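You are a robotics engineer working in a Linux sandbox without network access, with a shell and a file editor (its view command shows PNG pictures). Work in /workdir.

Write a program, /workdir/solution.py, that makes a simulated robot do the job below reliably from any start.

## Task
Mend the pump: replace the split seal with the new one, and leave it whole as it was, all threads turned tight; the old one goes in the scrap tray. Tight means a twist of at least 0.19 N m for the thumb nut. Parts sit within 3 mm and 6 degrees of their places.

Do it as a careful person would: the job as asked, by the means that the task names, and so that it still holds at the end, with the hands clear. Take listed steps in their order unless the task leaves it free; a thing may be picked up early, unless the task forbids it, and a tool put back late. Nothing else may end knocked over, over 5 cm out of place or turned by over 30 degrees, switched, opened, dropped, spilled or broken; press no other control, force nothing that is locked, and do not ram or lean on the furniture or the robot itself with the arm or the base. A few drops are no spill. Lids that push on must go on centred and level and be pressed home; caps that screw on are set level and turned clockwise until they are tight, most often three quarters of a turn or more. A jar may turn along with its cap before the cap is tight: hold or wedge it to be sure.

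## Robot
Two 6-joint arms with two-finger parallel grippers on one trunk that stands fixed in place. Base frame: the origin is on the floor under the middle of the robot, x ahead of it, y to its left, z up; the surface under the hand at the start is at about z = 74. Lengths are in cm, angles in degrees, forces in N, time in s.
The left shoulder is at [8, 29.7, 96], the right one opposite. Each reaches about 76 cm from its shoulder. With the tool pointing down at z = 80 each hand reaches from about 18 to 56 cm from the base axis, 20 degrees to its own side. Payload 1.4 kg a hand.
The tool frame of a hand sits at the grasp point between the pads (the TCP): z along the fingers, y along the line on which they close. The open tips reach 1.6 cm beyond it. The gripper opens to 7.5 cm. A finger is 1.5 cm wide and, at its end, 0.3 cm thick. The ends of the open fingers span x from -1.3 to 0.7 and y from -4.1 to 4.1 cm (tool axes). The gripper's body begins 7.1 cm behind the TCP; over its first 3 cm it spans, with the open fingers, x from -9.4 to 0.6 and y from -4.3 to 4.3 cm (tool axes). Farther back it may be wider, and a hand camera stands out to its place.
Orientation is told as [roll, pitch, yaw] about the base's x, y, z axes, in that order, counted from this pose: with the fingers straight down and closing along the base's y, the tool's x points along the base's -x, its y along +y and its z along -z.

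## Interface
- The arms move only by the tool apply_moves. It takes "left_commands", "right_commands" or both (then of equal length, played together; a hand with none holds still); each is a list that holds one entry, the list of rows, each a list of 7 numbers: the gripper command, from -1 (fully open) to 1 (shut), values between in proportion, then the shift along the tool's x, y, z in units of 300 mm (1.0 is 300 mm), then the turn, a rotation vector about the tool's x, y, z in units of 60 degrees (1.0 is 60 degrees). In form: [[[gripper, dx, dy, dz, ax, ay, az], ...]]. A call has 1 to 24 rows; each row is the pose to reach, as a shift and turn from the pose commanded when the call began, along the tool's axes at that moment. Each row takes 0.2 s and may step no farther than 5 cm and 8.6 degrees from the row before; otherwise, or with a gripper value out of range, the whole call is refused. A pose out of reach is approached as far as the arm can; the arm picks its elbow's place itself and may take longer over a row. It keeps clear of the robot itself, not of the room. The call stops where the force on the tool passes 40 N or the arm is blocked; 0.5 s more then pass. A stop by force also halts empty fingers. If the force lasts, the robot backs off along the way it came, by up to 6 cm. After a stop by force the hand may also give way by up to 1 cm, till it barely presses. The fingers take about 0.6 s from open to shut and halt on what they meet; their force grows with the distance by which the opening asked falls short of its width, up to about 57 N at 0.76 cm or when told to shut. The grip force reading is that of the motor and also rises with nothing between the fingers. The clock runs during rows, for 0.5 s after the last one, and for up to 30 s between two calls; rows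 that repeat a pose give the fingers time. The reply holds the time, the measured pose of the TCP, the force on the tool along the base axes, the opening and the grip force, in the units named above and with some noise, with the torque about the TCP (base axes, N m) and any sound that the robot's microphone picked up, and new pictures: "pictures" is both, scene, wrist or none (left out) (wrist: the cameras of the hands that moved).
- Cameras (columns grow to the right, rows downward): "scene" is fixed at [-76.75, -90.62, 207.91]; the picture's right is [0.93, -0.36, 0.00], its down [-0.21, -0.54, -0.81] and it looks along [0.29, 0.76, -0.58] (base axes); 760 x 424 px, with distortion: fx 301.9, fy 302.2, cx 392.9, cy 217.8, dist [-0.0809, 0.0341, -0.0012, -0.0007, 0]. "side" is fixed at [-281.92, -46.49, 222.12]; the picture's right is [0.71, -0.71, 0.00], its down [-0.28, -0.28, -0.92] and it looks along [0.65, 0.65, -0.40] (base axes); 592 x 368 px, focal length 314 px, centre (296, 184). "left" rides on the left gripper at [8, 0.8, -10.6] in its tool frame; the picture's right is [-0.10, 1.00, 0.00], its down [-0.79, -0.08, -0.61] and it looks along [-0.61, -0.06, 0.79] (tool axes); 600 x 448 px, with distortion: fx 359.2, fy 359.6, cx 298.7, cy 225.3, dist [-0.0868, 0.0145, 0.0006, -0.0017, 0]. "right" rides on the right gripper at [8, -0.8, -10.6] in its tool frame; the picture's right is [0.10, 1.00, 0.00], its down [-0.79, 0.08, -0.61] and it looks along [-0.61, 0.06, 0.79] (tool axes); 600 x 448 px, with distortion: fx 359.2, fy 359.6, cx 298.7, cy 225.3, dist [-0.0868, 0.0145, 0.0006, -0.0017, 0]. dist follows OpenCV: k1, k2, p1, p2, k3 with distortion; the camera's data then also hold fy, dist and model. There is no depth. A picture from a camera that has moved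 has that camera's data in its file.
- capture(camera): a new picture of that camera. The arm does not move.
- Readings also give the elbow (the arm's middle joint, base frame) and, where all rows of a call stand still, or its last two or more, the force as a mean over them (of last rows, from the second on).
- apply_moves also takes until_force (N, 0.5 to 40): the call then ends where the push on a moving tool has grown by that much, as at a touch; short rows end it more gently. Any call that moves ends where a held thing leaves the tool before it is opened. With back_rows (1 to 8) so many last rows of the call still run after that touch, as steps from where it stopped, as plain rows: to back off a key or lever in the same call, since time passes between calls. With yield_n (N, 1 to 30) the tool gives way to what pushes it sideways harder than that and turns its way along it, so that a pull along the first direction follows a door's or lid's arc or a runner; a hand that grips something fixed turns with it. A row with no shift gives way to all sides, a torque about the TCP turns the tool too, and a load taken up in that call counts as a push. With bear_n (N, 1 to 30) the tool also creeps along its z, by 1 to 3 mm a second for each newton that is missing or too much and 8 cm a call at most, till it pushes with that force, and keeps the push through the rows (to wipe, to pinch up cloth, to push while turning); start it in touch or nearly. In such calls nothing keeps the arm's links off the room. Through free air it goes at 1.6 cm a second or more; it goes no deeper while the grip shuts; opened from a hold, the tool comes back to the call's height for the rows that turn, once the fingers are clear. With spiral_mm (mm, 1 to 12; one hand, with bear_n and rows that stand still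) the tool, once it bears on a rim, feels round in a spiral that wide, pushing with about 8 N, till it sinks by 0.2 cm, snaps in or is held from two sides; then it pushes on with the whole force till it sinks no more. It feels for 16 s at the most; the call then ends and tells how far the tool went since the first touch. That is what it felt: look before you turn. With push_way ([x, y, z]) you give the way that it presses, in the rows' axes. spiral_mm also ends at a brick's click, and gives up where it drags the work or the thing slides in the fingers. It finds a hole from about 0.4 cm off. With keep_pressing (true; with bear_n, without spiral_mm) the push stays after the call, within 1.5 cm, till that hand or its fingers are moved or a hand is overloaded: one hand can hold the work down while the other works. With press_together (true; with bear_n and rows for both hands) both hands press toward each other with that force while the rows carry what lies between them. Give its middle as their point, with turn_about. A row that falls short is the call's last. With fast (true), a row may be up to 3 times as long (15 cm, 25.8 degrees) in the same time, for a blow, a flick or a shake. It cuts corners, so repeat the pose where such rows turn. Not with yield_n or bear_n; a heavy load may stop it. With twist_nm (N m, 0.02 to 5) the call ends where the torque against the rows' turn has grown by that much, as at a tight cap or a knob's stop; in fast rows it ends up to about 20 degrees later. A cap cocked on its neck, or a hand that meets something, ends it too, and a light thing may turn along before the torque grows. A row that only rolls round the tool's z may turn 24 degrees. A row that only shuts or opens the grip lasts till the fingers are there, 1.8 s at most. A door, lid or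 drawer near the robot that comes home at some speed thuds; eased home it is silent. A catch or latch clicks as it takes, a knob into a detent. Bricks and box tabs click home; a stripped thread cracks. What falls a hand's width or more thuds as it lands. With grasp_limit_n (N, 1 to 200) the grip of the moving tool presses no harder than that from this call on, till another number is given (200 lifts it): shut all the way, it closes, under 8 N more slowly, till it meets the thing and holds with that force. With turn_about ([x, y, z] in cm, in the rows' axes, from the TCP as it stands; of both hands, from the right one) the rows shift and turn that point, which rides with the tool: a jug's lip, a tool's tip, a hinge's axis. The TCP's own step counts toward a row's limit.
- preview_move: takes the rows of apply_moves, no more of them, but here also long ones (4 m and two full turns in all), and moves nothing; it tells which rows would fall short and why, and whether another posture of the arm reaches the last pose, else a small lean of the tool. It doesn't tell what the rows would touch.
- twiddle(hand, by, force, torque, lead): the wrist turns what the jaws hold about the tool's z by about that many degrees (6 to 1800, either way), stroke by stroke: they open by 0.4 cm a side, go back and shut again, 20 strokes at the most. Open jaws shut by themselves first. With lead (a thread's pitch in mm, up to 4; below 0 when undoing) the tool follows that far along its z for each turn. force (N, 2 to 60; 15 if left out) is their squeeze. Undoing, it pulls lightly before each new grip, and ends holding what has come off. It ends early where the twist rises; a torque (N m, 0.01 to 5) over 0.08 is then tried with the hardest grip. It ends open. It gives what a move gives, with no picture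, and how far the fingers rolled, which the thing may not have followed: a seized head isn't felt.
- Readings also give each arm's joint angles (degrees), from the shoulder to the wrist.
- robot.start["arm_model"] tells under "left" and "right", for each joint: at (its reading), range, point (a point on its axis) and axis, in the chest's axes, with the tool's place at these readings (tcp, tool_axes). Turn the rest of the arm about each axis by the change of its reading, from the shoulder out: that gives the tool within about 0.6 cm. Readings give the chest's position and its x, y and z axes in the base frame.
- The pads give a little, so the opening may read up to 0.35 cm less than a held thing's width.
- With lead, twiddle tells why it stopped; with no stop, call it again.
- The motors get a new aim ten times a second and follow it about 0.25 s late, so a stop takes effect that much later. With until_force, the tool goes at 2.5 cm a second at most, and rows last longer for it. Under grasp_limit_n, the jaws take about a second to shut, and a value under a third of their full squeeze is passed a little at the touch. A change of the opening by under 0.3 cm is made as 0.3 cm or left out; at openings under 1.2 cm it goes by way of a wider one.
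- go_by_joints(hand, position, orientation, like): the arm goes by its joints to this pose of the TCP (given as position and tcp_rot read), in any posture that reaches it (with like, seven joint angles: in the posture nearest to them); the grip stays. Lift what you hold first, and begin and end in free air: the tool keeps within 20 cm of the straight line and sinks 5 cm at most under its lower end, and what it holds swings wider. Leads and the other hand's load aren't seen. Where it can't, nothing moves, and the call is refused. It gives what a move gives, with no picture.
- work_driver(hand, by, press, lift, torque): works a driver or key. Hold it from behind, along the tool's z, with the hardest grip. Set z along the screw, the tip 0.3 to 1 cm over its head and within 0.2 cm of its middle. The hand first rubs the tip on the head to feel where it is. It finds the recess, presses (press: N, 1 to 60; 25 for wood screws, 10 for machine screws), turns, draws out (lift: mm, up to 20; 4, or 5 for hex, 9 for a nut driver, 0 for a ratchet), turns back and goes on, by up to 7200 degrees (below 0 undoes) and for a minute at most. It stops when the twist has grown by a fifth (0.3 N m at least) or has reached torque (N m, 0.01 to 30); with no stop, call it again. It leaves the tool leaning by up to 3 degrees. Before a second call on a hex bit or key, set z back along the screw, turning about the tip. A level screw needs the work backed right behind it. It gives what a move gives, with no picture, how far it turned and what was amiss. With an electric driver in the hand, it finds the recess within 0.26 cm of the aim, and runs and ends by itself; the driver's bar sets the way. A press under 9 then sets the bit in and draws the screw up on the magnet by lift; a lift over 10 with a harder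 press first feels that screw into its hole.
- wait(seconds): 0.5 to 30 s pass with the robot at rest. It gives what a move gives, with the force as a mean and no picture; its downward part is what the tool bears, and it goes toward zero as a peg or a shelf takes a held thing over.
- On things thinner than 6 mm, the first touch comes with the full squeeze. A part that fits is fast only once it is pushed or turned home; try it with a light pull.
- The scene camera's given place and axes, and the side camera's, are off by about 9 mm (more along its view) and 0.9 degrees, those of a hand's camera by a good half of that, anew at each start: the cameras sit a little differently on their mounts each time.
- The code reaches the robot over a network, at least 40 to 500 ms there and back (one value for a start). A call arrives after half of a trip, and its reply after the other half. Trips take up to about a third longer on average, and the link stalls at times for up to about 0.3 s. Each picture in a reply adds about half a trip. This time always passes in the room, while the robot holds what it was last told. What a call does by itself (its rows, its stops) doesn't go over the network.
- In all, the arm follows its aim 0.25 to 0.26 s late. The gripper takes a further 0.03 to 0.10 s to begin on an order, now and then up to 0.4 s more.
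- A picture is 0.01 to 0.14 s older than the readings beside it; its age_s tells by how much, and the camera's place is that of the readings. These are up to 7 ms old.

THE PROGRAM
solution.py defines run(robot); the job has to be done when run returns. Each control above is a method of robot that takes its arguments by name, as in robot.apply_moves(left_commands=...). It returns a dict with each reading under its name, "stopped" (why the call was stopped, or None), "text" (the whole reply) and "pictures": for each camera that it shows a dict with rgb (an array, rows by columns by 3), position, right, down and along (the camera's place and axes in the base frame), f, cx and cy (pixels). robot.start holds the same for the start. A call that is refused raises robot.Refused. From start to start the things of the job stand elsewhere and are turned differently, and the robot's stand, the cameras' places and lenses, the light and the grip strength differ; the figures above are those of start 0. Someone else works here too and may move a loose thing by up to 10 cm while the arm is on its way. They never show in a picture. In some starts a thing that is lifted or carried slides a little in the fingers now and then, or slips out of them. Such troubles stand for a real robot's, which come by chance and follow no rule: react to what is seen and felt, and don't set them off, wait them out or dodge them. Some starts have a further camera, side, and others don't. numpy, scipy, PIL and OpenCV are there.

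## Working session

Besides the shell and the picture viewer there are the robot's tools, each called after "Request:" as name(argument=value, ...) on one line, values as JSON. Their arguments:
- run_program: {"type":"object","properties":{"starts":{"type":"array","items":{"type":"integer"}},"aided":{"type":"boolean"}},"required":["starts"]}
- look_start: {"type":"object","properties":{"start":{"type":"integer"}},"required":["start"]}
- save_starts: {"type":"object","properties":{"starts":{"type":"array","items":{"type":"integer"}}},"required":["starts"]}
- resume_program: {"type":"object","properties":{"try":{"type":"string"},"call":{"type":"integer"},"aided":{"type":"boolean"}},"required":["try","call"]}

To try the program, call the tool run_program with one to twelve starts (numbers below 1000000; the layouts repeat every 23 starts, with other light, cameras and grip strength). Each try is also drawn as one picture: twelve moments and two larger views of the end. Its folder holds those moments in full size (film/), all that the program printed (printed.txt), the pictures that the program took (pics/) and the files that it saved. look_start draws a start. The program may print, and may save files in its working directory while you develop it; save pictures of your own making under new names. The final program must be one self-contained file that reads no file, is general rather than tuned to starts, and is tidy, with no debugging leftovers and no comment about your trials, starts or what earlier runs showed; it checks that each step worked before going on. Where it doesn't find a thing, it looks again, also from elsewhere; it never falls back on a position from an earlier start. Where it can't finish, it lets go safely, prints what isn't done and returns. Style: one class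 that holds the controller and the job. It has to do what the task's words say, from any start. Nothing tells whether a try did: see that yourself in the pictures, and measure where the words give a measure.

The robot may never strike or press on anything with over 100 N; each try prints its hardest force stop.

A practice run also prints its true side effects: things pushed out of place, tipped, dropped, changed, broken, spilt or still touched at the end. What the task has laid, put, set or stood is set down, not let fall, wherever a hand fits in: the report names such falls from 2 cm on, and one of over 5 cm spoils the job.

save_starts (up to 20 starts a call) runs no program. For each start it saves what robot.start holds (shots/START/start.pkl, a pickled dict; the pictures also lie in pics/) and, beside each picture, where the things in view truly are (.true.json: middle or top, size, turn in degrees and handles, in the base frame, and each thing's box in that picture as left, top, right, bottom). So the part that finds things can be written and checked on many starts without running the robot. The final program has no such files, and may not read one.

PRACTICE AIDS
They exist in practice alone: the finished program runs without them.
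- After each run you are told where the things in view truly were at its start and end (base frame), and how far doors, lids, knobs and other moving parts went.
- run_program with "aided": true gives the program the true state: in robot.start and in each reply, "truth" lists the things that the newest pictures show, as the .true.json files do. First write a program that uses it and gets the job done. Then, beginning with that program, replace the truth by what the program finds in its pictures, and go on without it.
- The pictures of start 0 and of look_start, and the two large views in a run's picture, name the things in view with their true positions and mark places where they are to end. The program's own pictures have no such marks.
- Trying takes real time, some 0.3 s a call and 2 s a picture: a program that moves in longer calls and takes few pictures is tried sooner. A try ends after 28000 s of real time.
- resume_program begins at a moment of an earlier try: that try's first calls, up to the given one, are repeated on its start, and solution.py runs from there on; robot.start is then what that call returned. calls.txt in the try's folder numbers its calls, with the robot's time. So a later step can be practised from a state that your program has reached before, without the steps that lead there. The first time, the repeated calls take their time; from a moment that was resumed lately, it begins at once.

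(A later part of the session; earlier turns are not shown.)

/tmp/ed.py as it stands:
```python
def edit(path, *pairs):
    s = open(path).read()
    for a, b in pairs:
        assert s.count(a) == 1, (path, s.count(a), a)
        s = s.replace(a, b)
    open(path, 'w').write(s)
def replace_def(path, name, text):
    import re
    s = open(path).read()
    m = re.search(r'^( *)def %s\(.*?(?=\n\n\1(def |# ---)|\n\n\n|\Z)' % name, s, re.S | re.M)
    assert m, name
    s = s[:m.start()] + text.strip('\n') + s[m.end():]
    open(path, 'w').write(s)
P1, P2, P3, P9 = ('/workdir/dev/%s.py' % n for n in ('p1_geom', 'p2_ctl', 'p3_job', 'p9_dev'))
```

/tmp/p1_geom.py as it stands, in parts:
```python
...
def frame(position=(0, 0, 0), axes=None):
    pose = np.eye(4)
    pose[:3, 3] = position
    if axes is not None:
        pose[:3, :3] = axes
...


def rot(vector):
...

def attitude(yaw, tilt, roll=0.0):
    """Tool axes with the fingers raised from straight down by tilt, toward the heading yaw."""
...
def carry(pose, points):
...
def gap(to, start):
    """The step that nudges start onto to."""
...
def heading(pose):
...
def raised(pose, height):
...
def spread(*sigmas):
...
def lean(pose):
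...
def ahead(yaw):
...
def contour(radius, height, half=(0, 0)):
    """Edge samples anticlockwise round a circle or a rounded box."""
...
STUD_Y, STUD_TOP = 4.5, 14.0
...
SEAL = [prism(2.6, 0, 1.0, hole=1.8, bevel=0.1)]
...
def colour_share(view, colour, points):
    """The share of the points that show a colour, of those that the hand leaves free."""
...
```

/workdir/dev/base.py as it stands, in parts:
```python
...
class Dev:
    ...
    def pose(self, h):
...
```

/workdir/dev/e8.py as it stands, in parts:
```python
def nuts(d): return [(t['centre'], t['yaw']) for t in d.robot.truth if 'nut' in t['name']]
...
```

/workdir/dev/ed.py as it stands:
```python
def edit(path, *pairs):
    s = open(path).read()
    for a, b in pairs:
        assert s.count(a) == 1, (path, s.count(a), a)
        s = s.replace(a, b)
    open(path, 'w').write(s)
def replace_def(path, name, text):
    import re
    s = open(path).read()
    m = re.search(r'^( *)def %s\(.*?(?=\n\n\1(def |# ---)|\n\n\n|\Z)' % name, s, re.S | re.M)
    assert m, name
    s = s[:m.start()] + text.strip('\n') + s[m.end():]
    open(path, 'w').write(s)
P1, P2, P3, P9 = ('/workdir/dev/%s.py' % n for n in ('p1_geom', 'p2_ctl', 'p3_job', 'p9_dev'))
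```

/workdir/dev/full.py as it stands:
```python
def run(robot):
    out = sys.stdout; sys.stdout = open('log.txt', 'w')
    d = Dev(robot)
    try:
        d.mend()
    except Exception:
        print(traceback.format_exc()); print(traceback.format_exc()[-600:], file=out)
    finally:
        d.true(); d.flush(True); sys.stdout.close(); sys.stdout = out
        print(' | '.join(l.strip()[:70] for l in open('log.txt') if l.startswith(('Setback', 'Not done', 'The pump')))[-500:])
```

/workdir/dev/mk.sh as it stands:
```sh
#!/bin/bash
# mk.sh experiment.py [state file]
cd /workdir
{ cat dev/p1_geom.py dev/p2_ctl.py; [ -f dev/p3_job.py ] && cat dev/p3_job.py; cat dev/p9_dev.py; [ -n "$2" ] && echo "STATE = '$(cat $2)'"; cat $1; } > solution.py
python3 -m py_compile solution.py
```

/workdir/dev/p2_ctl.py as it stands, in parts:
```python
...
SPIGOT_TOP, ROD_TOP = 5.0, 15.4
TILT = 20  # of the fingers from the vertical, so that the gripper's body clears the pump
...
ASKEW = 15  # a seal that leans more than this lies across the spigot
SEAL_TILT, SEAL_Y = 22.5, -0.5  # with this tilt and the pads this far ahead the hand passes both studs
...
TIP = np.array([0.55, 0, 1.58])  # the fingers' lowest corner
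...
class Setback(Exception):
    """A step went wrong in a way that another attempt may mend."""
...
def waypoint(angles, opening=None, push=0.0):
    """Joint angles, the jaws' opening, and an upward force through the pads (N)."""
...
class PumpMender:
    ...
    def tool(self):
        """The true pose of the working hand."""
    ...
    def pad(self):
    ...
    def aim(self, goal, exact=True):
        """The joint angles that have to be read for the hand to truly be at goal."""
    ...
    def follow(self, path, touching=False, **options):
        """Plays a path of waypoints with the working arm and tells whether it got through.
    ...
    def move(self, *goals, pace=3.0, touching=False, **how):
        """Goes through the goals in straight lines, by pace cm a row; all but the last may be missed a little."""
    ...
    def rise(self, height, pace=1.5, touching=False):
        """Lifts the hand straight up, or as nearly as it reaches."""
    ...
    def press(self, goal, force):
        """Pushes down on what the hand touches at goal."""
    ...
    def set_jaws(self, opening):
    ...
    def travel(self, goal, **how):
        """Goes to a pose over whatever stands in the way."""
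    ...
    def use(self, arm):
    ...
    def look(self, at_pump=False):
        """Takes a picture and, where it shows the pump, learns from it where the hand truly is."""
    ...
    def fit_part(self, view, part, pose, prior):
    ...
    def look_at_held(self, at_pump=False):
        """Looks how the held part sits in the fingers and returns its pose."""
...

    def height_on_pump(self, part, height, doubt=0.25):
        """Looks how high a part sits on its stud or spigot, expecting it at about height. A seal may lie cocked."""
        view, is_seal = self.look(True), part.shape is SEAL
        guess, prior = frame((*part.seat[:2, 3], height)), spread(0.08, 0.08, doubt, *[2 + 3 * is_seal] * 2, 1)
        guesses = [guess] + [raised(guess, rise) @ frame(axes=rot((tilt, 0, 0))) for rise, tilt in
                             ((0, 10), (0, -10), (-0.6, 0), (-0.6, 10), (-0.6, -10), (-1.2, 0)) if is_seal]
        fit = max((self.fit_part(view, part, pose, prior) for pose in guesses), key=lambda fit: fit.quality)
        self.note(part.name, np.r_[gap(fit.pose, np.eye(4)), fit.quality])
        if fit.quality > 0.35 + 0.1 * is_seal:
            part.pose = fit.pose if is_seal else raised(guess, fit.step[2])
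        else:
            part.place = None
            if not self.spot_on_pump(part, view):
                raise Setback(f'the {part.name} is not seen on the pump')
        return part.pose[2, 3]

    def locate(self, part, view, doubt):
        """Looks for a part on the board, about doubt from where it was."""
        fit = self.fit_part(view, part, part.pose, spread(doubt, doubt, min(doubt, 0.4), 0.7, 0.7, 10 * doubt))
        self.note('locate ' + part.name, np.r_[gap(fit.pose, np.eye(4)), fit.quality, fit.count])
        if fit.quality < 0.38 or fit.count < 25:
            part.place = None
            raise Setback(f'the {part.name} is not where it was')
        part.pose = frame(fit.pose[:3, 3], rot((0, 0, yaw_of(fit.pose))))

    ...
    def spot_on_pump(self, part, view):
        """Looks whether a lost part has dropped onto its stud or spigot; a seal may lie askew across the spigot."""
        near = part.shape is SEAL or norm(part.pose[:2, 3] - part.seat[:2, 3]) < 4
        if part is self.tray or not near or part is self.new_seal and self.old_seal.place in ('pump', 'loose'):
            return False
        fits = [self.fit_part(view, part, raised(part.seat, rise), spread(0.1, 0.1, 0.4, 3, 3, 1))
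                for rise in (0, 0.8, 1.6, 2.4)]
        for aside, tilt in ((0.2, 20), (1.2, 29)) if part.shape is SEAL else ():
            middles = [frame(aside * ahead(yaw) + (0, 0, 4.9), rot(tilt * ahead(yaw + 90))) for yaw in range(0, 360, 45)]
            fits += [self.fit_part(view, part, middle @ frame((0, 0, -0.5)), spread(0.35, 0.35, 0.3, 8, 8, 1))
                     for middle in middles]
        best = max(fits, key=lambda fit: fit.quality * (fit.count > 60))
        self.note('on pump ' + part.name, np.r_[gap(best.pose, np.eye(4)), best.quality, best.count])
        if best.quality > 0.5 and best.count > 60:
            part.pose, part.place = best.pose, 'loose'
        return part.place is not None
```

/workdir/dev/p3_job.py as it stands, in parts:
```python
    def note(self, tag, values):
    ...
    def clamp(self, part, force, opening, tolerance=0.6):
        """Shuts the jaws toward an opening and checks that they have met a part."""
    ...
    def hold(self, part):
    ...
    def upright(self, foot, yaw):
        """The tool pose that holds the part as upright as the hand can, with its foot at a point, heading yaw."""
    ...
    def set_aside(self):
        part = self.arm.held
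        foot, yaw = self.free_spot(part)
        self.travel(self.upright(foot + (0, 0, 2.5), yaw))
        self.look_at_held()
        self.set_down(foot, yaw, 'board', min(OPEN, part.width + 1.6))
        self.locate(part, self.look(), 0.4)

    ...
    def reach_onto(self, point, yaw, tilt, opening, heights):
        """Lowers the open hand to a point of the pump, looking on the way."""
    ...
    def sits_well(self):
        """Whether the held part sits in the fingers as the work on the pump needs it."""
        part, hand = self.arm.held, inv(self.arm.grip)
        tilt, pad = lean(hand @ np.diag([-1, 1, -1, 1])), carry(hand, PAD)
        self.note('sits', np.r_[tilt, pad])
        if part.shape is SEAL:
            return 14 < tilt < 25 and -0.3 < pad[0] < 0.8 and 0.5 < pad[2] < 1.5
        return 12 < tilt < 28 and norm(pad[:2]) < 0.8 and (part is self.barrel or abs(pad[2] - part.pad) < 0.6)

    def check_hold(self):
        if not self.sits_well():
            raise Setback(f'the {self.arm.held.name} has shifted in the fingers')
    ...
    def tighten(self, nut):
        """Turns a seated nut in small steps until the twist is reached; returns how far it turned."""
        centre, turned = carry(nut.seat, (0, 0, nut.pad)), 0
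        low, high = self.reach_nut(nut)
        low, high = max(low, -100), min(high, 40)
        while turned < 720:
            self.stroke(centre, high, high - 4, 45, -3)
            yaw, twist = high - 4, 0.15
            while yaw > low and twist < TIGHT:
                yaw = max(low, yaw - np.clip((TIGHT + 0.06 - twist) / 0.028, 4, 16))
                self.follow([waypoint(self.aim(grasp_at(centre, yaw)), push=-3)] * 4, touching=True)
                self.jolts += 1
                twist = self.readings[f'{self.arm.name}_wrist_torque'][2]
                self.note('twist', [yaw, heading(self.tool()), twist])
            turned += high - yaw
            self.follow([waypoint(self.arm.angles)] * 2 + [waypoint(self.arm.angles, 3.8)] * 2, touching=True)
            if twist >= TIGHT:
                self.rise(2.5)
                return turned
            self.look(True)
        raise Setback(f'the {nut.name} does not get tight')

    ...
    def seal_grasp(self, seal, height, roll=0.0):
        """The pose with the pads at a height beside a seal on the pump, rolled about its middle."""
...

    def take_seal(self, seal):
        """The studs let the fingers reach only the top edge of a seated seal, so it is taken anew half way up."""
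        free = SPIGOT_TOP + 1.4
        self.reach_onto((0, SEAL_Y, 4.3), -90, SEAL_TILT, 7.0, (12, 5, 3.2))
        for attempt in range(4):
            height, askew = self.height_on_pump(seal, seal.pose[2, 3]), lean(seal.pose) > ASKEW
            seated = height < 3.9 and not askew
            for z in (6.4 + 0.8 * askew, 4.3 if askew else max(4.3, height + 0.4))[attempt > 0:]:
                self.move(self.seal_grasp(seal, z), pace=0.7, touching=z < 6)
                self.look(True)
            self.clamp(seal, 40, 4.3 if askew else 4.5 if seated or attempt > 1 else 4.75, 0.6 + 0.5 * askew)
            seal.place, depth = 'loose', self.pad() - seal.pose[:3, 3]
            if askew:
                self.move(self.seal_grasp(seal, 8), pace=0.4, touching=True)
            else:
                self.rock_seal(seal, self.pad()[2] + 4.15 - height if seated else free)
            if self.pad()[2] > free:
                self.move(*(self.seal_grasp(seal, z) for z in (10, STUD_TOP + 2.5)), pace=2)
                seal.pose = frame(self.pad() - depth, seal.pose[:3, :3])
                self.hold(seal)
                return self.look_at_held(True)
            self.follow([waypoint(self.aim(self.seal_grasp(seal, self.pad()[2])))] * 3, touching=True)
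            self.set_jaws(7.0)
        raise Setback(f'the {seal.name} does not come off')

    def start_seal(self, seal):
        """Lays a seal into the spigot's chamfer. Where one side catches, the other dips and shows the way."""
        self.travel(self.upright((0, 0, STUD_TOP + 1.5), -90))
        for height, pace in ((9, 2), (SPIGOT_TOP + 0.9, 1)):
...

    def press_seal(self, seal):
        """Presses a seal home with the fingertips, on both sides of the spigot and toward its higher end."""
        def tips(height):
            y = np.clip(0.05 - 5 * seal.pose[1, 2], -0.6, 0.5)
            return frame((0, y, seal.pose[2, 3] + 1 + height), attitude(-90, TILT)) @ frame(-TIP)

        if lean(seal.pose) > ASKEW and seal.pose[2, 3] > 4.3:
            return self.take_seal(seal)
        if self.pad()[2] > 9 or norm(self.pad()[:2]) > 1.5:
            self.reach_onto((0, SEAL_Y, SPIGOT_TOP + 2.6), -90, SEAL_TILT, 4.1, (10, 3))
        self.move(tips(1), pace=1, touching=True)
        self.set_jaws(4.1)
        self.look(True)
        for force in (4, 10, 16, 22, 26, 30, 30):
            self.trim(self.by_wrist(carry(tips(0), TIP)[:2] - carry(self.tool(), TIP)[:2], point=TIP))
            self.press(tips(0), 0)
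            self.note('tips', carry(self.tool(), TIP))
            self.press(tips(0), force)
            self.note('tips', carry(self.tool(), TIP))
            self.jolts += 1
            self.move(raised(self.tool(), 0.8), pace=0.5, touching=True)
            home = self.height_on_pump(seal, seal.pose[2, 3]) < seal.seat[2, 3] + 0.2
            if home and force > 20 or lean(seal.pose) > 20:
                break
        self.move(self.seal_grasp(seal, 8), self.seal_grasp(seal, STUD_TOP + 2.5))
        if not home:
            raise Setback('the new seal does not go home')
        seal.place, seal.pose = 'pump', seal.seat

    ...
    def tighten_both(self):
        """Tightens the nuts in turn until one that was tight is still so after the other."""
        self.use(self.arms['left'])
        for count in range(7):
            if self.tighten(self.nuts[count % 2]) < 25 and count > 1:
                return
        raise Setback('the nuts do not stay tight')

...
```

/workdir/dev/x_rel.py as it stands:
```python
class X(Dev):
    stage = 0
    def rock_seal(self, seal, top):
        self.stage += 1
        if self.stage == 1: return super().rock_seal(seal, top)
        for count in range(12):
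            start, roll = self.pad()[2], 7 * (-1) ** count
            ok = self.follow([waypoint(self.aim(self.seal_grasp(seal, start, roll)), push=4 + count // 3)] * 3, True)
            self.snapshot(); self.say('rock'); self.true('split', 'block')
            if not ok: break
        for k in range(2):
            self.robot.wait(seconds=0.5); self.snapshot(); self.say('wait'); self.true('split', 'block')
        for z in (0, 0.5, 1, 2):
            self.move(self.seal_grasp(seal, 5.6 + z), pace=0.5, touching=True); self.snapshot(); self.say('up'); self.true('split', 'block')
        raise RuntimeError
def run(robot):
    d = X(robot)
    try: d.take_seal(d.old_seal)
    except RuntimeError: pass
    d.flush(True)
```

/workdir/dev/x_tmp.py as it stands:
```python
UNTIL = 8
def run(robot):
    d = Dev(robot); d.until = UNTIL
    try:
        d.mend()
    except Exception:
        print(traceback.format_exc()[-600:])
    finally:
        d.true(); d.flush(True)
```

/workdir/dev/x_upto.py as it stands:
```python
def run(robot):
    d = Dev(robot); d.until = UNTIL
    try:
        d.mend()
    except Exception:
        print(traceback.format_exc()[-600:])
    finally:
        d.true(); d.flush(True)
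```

View /workdir/pics/s.png

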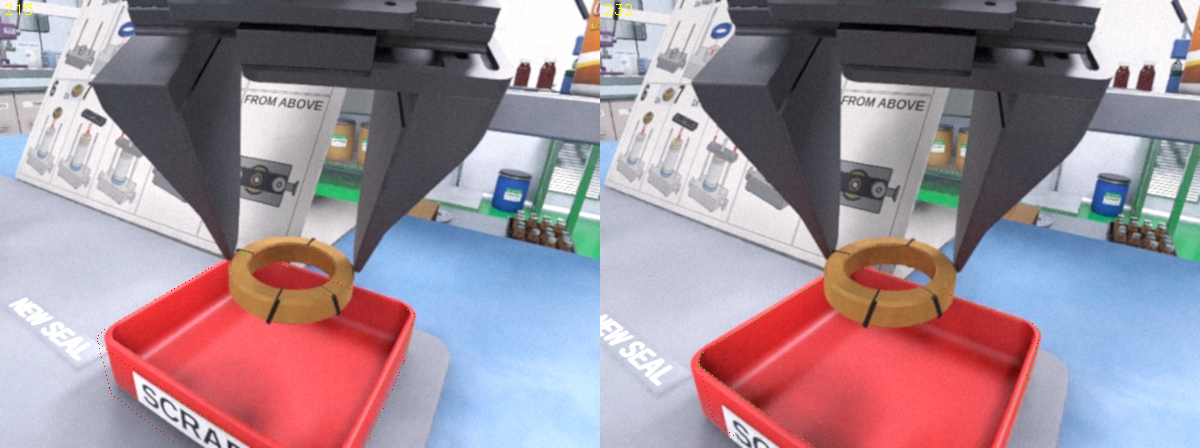

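```bash
cd /workdir && python3 - <<'E'
exec(open('/workdir/dev/ed.py').read())
replace_def(P3,'rock_seal','''
    def rock_seal(self, seal, top):
        """Rocks the clamped seal up the spigot until the pads are above top; tells whether it has come free before.

        A straight pull would lift the pump. Once it is out of its seat, the seal gives in the jaws.
        """
        firm = self.arm.width - 0.12
        for count in range(24):
            start = self.pad()[2]
            rocked = waypoint(self.aim(self.seal_grasp(seal, start, 7 * (-1) ** count)), push=4 + count // 3)
            stuck = self.follow([rocked] * 3, touching=True) and self.arm.width > firm
            self.jolts += 1
            seal.pose = raised(seal.pose, self.pad()[2] - start)
            self.note('rock', self.pad())
            if not stuck or self.pad()[2] > top:
                return not stuck
        return False
''')
replace_def(P3,'take_seal','''
    def take_seal(self, seal):
        """The studs let the fingers reach only the top edge of a seated seal, so it is taken anew half way up."""
        self.reach_onto((0, SEAL_Y, 4.3), -90, SEAL_TILT, 7.0, (12, 5, 3.2))
        for _ in range(5):
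            height, askew = self.height_on_pump(seal, seal.pose[2, 3]), lean(seal.pose) > ASKEW
            seated, low = height < 3.9 and not askew, 4.3 if askew else max(4.3, height + 0.4)
            for z in (6.4 + 0.8 * askew, low)[int(self.pad()[2] < 7):]:
                self.move(self.seal_grasp(seal, z), pace=0.7, touching=z < 6)
                self.look(True)
            self.clamp(seal, 40, 4.3 if askew else 4.5, 0.6 + 0.5 * askew)
            seal.place, depth = 'loose', self.pad() - seal.pose[:3, 3]
            if askew or self.rock_seal(seal, self.pad()[2] + 4.15 - height if seated else 7):
                self.rise(1.5, 0.4, touching=True)
                self.move(self.seal_grasp(seal, 10), pace=0.7)
                left = colour_share(self.look(True), seal.colour, contour(2.0, SPIGOT_TOP - 0.3)[:, :3])
                self.note('left on pump', [left])
                if left < 0.15:
                    seal.pose = frame(self.pad() - depth, seal.pose[:3, :3])
                    self.hold(seal)
                    self.look_at_held(True)
                    return self.move(raised(self.tool(), STUD_TOP + 2.5 - self.pad()[2]), pace=2)
            else:
                self.follow([waypoint(self.aim(self.seal_grasp(seal, self.pad()[2])))] * 3, touching=True)
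            self.set_jaws(7.0)
            self.move(self.seal_grasp(seal, min(self.pad()[2], 7.5)), pace=1, touching=True)
        raise Setback(f'the {seal.name} does not come off')
''')
edit(P3,
('''            y = np.clip(0.05 - 5 * seal.pose[1, 2], -0.6, 0.5)
            return frame((0, y, seal.pose[2, 3] + 1 + height), attitude(-90, TILT)) @ frame(-TIP)
''','''            y = np.clip(-0.25 - 5 * seal.pose[1, 2], -1.1, 0.3)
            return frame((0, y, seal.pose[2, 3] + 1 + height), attitude(-90, 20 - 5 * y)) @ frame(-TIP)
'''),
('''        self.move(tips(1), pace=1, touching=True)
        self.set_jaws(4.1)
        self.look(True)
        for force in (4, 10, 16, 22, 26, 30, 30):
''','''        for force in (4, 8, 12, 17, 22, 26, 30, 30):
            self.move(tips(0.9), pace=1, touching=True, opening=3.8 if lean(seal.pose) > 8 else 4.1)
            self.look(True)
'''),
('''            yaw, twist = high - 4, 0.15
''','''            yaw, twist = high - 4, 0.0
'''),
('/ 0.028, 4, 16))','/ 0.028, 4, 10))'),
("twist = self.readings[f'{self.arm.name}_wrist_torque'][2]\n                self.note('twist', [yaw, heading(self.tool()), twist])",
 "twist = max(twist, self.readings[f'{self.arm.name}_wrist_torque'][2])\n                self.note('twist', [yaw, heading(self.tool()), self.readings[f'{self.arm.name}_wrist_torque'][2]])"),
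('''        """Tightens the nuts in turn until one that was tight is still so after the other."""
        self.use(self.arms['left'])
        for count in range(7):
            if self.tighten(self.nuts[count % 2]) < 25 and count > 1:
                return
''','''        """Tightens the nuts in turn until neither gives more than the play of the hand."""
        self.use(self.arms['left'])
        for count in range(5):
            if max([self.tighten(nut) for nut in self.nuts]) < 50 and count:
                return
'''))
edit(P2,
('''        fit = self.fit_part(view, part, part.pose, spread(doubt, doubt, min(doubt, 0.4), 0.7, 0.7, 10 * doubt))
''','''        prior = spread(doubt, doubt, min(doubt, 0.4), 0.7, 0.7, 10 * doubt)
        fit = self.fit_part(view, part, part.pose, prior)
        if fit.quality < 0.5:
            fit = max(fit, *(self.fit_part(view, part, raised(part.pose, rise), prior) for rise in (-doubt, doubt)),
                      key=lambda fit: fit.quality)
'''),
('''        for aside, tilt in ((0.2, 20), (1.2, 29)) if part.shape is SEAL else ():
            middles = [frame(aside * ahead(yaw) + (0, 0, 4.9), rot(tilt * ahead(yaw + 90))) for yaw in range(0, 360, 45)]
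            fits += [self.fit_part(view, part, middle @ frame((0, 0, -0.5)), spread(0.35, 0.35, 0.3, 8, 8, 1))
                     for middle in middles]
''','''        if part.shape is SEAL:
            poses = [frame(aside * ahead(yaw) + (0, 0, 4.9), rot(tilt * ahead(yaw + 90))) @ frame((0, 0, -0.5))
                     for aside, tilt in ((0.2, 20), (0.7, 29), (1.2, 29)) for yaw in range(0, 360, 45)]
            poses += [part.pose] * bool(norm(part.pose[:3, 3] - (0, 0, 4.4)) < 2)
            fits += [self.fit_part(view, part, pose, spread(0.3, 0.3, 0.3, 6, 6, 1)) for pose in poses]
'''))
E
(echo "UNTIL = 9"; cat dev/x_upto.py) > dev/x_tmp.py; dev/mk.sh dev/x_tmp.py runs/041_start5/state_131.txt
```

```text
(no output)
```

Request:
resume_program(try="041_start5", call=131, aided=true)

```text
start 5: the program ran to its end; ended at 495 s after 123 calls; force stops 0; side effects: none; picture: runs/043_start5/film.png
truly, at the start (base frame, cm): new seal middle [48.2, -4.4, 75.3], turned -69.0 degrees; pump cylinder middle [49.0, 11.0, 82.2], turned -90.0 degrees; pump piston middle [49.0, 11.0, 85.0], turned -90.0 degrees; stroke spacer middle [49.0, 11.0, 82.2], turned -90.0 degrees; guide bush middle [49.0, 11.0, 86.0], turned -90.0 degrees; pump yoke middle [49.0, 11.0, 86.9], turned -90.0 degrees; thumb nut middle [49.0, 15.5, 88.2], turned -90.0 degrees; thumb nut middle [49.0, 6.5, 88.2], turned -90.0 degrees; split seal middle [49.0, 11.0, 78.5], turned -90.0 degrees; scrap tray top [58.0, -15.5, 75.2], turned -90.0 degrees; valve block middle [49.0, 11.0, 81.8], turned -90.0 degrees; service board middle [49.0, 11.0, 74.4], turned -90.0 degrees; scrap tray middle [58.0, -15.5, 76.2], turned -90.0 degrees; orange cloth middle [44.4, -37.4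, 76.5], its own corners [[53.0, -34.8, 74.5], [51.2, -41.8, 74.5], [47.8, -41.5, 75.0], [38.3, -29.0, 74.5]], 26% lying open; cloth tray middle [46.0, -37.5, 75.2], turned -90.0 degrees
truly, at the end (base frame, cm): new seal middle [49.0, 11.0, 78.5], turned -121.0 degrees; pump cylinder middle [40.2, 24.0, 78.0], turned -90.0 degrees; pump piston middle [40.2, 24.0, 80.8], turned -90.0 degrees; pump yoke middle [49.6, 28.1, 75.3], turned -90.0 degrees; split seal middle [38.4, 3.1, 75.3], turned -39.0 degrees; scrap tray top [58.0, -15.5, 75.2], turned -90.0 degrees; orange cloth middle [44.4, -37.4, 76.5], its own corners [[53.0, -34.8, 74.5], [51.2, -41.8, 74.5], [47.8, -41.5, 75.0], [38.3, -29.0, 74.5]], 26% lying open; cloth tray middle [46.0, -37.5, 75.2], turned -90.0 degrees; valve block middle [49.0, 11.0, 81.8], turned -90.0 degrees; service board middle [49.0, 11.0, 74.4], turned -90.0 degrees; scrap tray middle [58.0, -15.5, 76.2], turned -90.0 degrees
truly, parts that move: pink mailer front wall turns from 90 (shut) to 0 (open) degrees: 0 at the start, 0 to 0 on the way, 0 at the end; pink mailer right front ear turns from 90 (shut) to 0 (open) degrees: -0 at the start, -0 to -0 on the way, -0 at the end
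4 r0.45/248
    line 0.25 -0.2 0 0.9 Fz 1.3 w 4.84 v74 r0.45/248
    held 0.15 -0.05 5.98 0.38 0.37 -89.71 0.7 Fz -0.8 w 4.84 v75 r0.55/257
    line 0.15 -0.07 0 0.98 Fz -0.8 w 4.84 v75 r0.55/257
    held 0.26 -0.04 6.01 0.4 0.27 -89.55 0.69 Fz -0.3 w 4.84 v76 r0.51/254
    line 0.04 -0.08 0 1.01 Fz -0.3 w 4.84 v76 r0.51/254
    held -0.12 0.13 5.14 0.02 1.48 -89.54 0.66 Fz -0.2 w 4.84 v77 r0.47/260
    held -0.1 0.1 5.07 0.76 2.04 -89.49 0.65 Fz 0.2 w 4.83 v78 r0.46/260
    held -0.05 0.11 5 3.13 3.52 -89.41 0.68 Fz 0.7 w 4.84 v79 r0.48/269
    held -0.01 0.22 5.11 2.68 2.58 -89.8 0.63 Fz -0.6 w 4.86 v80 r0.52/278
    held -0.03 0.18 4.99 2.33 2.75 -89.78 0.64 Fz 2.2 w 4.86 v81 r0.51/281
    new seal -0.02 -0.03 5.01 2.99 -0.1 0.01 0.75 Fz -1.7 w 6.16 v82 r0.51/287
     truth new 0,0,5.3 t2; cylin -8.8,13,3.2; pisto -8.8,13,6 t1; yoke 0.6,17.1,0.5 y-90; nut -9.1,26.8,0.8; nut -9.5,20.9,0.8; split -10.6,-7.9,0.5; block 0,0,7 y-90
>> new seal: loose -> pump call 203 t 420.8 left
    tips 0.32 -0.14 6.18 Fz 1.0 w 4.22 v83 r0.50/322
    tips 0.14 0.11 5.75 Fz 4.3 w 4.23 v83 r0.50/322
    new seal -0.04 0.09 4.7 -1.07 -0.67 0 0.65 Fz -2.1 w 4.22 v84 r0.50/281
    tips 0.4 -0.52 5.92 Fz 1.3 w 4.22 v85 r0.45/304
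    tips 0.1 -0.5 5.33 Fz 6.1 w 4.25 v85 r0.45/304
    new seal -0.04 0.12 4.58 -0.45 -4.82 0 0.66 Fz -1.4 w 4.22 v86 r0.54/288
    tips 0.35 -0.5 5.83 Fz 1.2 w 4.22 v87 r0.47/308
    tips 0.13 -0.15 4.73 Fz 9.1 w 4.11 v87 r0.47/308
    new seal 0 0.05 4.37 0.27 -11.94 -0.96 0.68 Fz -4.8 w 4.11 v88 r0.53/261
    tips 0.24 -0.36 5.8 Fz 3.4 w 3.81 v89 r0.40/294
    tips 0.06 -0.25 4.81 Fz 19.0 w 3.82 v89 r0.40/294
    new seal -0.01 0.1 4.3 0.31 -8.94 -0.72 0.66 Fz -1.6 w 3.81 v90 r0.56/299
    tips 0.34 -0.46 5.7 Fz 2.0 w 3.81 v91 r0.54/311
    tips 0.03 -0.05 4.62 Fz 21.0 w 3.83 v91 r0.54/311
    new seal -0.03 0.08 4.11 -0.84 -0.55 0 0.71 Fz -1.9 w 3.81 v92 r0.45/288
    tips 0.42 -0.53 5.34 Fz 1.2 w 4.11 v93 r0.54/305
    tips -0.31 -0.27 3.97 Fz 22.5 w 4.08 v93 r0.54/305
    new seal -0.02 0.13 3.67 6.12 -0.43 0.03 0.61 Fz -1.8 w 4.11 v94 r0.45/288
    tips 0.36 0.16 5.1 Fz 2.1 w 4.11 v95 r0.45/329
    tips -0.62 0.81 3.14 Fz 26.0 w 4.12 v95 r0.45/329
    new seal -0.03 -0.03 3.39 10.46 -1.6 0.13 0.58 Fz -0.3 w 4.11 v96 r0.45/331
The pump is mended, and the old seal lies in the scrap tray.
     truth new 0,0,3.7; cylin -8.8,13,3.2; pisto -8.8,13,6 t1; yoke 0.6,17.1,0.5 y-90; nut -9.1,26.8,0.8; nut -9.5,20.9,0.8; split -10.6,-7.9,0.5; block 0,0,7 y-90
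```

```bash
cd /workdir && python3 - <<'E'
exec(open('/workdir/dev/ed.py').read())
replace_def(P3,'press_seal','''
    def press_seal(self, seal):
        """Presses a seal home with the fingertips, on both sides of the spigot and toward its higher end."""
        if lean(seal.pose) > ASKEW and seal.pose[2, 3] > 4.3:
            return self.take_seal(seal)
        if self.pad()[2] > 9 or norm(self.pad()[:2]) > 1.5:
            self.reach_onto((0, SEAL_Y, SPIGOT_TOP + 2.6), -90, SEAL_TILT, 4.1, (10, 3))
        drift = np.zeros(3)
        for force in (2, 5, 9, 13, 17, 22, 26, 30, 30):
            y = np.clip(-0.2 - 5 * seal.pose[1, 2], -1.1, 0.3)
            point = np.array([0, y, seal.pose[2, 3] + 1])
            goal = frame(point - drift, attitude(-90, TILT - 5 * y)) @ frame(-TIP)
            self.move(raised(goal, 0.9), pace=1, touching=True, opening=3.8 if y < -0.8 else 4.1)
            self.press(goal, 0)
            drift += 0.7 * (carry(self.tool(), TIP) - point) * (1, 1, 0)
            self.note('tips', carry(self.tool(), TIP))
            self.press(goal, force)
            self.note('tips', carry(self.tool(), TIP))
            self.jolts += 1
            self.move(raised(goal, 0.9), pace=0.5, touching=True)
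            home = self.height_on_pump(seal, seal.pose[2, 3]) < seal.seat[2, 3] + 0.2
            if home and force > 20 or lean(seal.pose) > 20:
                break
        self.move(self.seal_grasp(seal, 8), self.seal_grasp(seal, STUD_TOP + 2.5))
        if not home:
            raise Setback('the new seal does not go home')
        seal.place, seal.pose = 'pump', seal.seat
''')
E
(echo "UNTIL = 9"; cat dev/x_upto.py) > dev/x_tmp.py; dev/mk.sh dev/x_tmp.py runs/041_start5/state_240.txt
```

```text
(no output)
```

Request:
resume_program(try="041_start5", call=240, aided=true)

```text
start 5: the program ran to its end; ended at 559 s after 37 calls; force stops 0; side effects: none; picture: runs/044_start5/film.png
truly, at the start (base frame, cm): new seal middle [48.2, -4.4, 75.3], turned -69.0 degrees; pump cylinder middle [49.0, 11.0, 82.2], turned -90.0 degrees; pump piston middle [49.0, 11.0, 85.0], turned -90.0 degrees; stroke spacer middle [49.0, 11.0, 82.2], turned -90.0 degrees; guide bush middle [49.0, 11.0, 86.0], turned -90.0 degrees; pump yoke middle [49.0, 11.0, 86.9], turned -90.0 degrees; thumb nut middle [49.0, 15.5, 88.2], turned -90.0 degrees; thumb nut middle [49.0, 6.5, 88.2], turned -90.0 degrees; split seal middle [49.0, 11.0, 78.5], turned -90.0 degrees; scrap tray top [58.0, -15.5, 75.2], turned -90.0 degrees; valve block middle [49.0, 11.0, 81.8], turned -90.0 degrees; service board middle [49.0, 11.0, 74.4], turned -90.0 degrees; scrap tray middle [58.0, -15.5, 76.2], turned -90.0 degrees; orange cloth middle [44.4, -37.4, 76.5], its own corners [[53.0, -34.8, 74.5], [51.2, -41.8, 74.5], [47.8, -41.5, 75.0], [38.3, -29.0, 74.5]], 26% lying open; cloth tray middle [46.0, -37.5, 75.2], turned -90.0 degrees
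truly, at the end (base frame, cm): new seal middle [49.0, 11.0, 78.5], turned -121.0 degrees; pump cylinder middle [40.2, 24.0, 78.0], turned -90.0 degrees; guide bush middle [40.2, 24.0, 81.8], turned -90.0 degrees; pump yoke middle [49.6, 28.1, 75.3], turned -90.0 degrees; split seal middle [38.7, 3.6, 75.3], turned -51.0 degrees; scrap tray top [58.0, -15.5, 75.2], turned -90.0 degrees; orange cloth middle [44.4, -37.4, 76.5], its own corners [[53.0, -34.8, 74.5], [51.2, -41.8, 74.5], [47.8, -41.5, 75.0], [38.3, -29.0, 74.5]], 26% lying open; cloth tray middle [46.0, -37.5, 75.2], turned -90.0 degrees; valve block middle [49.0, 11.0, 81.8], turned -90.0 degrees; service board middle [49.0, 11.0, 74.4], turned -90.0 degrees; scrap tray middle [58.0, -15.5, 76.2], turned -90.0 degrees
truly, parts that move: pink mailer front wall turns from 90 (shut) to 0 (open) degrees: 0 at the start, 0 to 0 on the way, 0 at the end; pink mailer right front ear turns from 90 (shut) to 0 (open) degrees: -0 at the start, -0 to -0 on the way, -0 at the end
     truth new 0,0,5.3 t1; cylin -8.8,13,3.2; yoke 0.7,17.1,0.5 y-90; split -10.3,-7.4,0.5; block 0,0,7 y-90
>> new seal: loose -> pump call 240 t 498.3 left
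    tips 0.21 -0.23 6.27 Fz 1.9 w 4.06 v98 r0.44/277
    tips 0.19 0 6.05 Fz 2.6 w 4.07 v98 r0.44/277
    new seal -0.11 -0.05 4.99 0.38 -1.03 0 0.72 Fz -2.2 w 4.06 v99 r0.50/277
    tips -0.13 -0.05 6.03 Fz 2.4 w 4.06 v99 r0.50/277
    tips -0.25 -0.05 5.91 Fz 5.5 w 4.07 v99 r0.50/277
    new seal -0.07 0.16 4.9 -1.03 -0.12 0 0.7 Fz -1.8 w 4.06 v100 r0.50/279
    tips 0.06 -0.18 6.05 Fz 1.4 w 4.06 v100 r0.50/279
    tips -0.16 -0.31 5.79 Fz 9.7 w 4.08 v100 r0.50/279
    new seal -0.08 0.09 4.84 -0.42 0.07 -0.01 0.73 Fz -1.3 w 4.06 v101 r0.51/328
    tips 0.01 -0.15 6.05 Fz 1.8 w 4.06 v101 r0.51/328
    tips -0.33 -0.22 5.7 Fz 14.3 w 4.07 v101 r0.51/328
    new seal -0.06 0.13 4.87 -1.1 0.03 0 0.7 Fz -1.9 w 4.06 v102 r0.46/326
    tips 0 -0.39 5.9 Fz 3.0 w 4.06 v102 r0.46/326
    tips -0.37 -0.21 4.92 Fz 13.4 w 4.07 v102 r0.46/326
    new seal -0.02 0.12 4.15 -4.96 -0.03 0 0.69 Fz -1.4 w 4.06 v103 r0.44/327
    tips -0.2 -0.75 5.3 Fz 3.8 w 4.06 v103 r0.44/327
    tips -0.69 -0.6 4.09 Fz 19.3 w 4.06 v103 r0.44/327
    new seal -0.02 -0.01 3.58 7.68 0.36 0 0.66 Fz -1.9 w 4.06 v104 r0.44/299
    tips 0.03 0.43 4.86 Fz 4.4 w 4.06 v104 r0.44/299
    tips -0.65 0.66 3.69 Fz 24.7 w 4.06 v104 r0.44/299
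    new seal -0.05 -0.06 3.38 10.55 -1.21 0.09 0.62 Fz -1.3 w 4.06 v105 r0.48/337
The pump is mended, and the old seal lies in the scrap tray.
     truth new 0,0,3.7; cylin -8.8,13,3.2; yoke 0.6,17.1,0.5 y-90; split -10.3,-7.4,0.5; block 0,0,7 y-90
```

```bash
cd /workdir && python3 - <<'E'
exec(open('/workdir/dev/ed.py').read())
replace_def(P2,'height_on_pump','''
    def height_on_pump(self, part, height, doubt=0.25):
        """Looks how high a part sits on its stud or spigot, expecting it at about height. A seal may lie cocked."""
        def merit(fit):
            sunk = is_seal and carry(fit.pose, contour(2.6, 0)[:, :3])[:, 2].min() < part.seat[2, 3] - 0.2
            return fit.quality - 0.15 * sunk

        view, is_seal = self.look(True), part.shape is SEAL
        guess, prior = frame((*part.seat[:2, 3], height)), spread(0.08, 0.08, doubt, *[2 + 3 * is_seal] * 2, 1)
        guesses = [guess]
        if is_seal:
            guesses += [part.seat, *(raised(guess, rise) @ frame(axes=rot((tilt, 0, 0)))
                                     for rise, tilt in ((0, 10), (0, -10), (-0.6, 0), (-0.6, 10), (-0.6, -10)))]
        fit = max((self.fit_part(view, part, pose, prior) for pose in guesses), key=merit)
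        self.note(part.name, np.r_[gap(fit.pose, np.eye(4)), fit.quality])
        if fit.quality > 0.35 + 0.1 * is_seal:
            part.pose = fit.pose if is_seal else raised(guess, fit.step[2])
        else:
            part.place = None
            if not self.spot_on_pump(part, view):
                raise Setback(f'the {part.name} is not seen on the pump')
        return part.pose[2, 3]
''')
edit(P3,("self.travel(self.upright(foot + (0, 0, 2.5), yaw))\n        self.look_at_held()\n        self.set_down","self.travel(self.upright(foot + (0, 0, 3.2), yaw))\n        self.look_at_held()\n        self.set_down"))
E
dev/mk.sh dev/full.py
```

```text
(no output)
```

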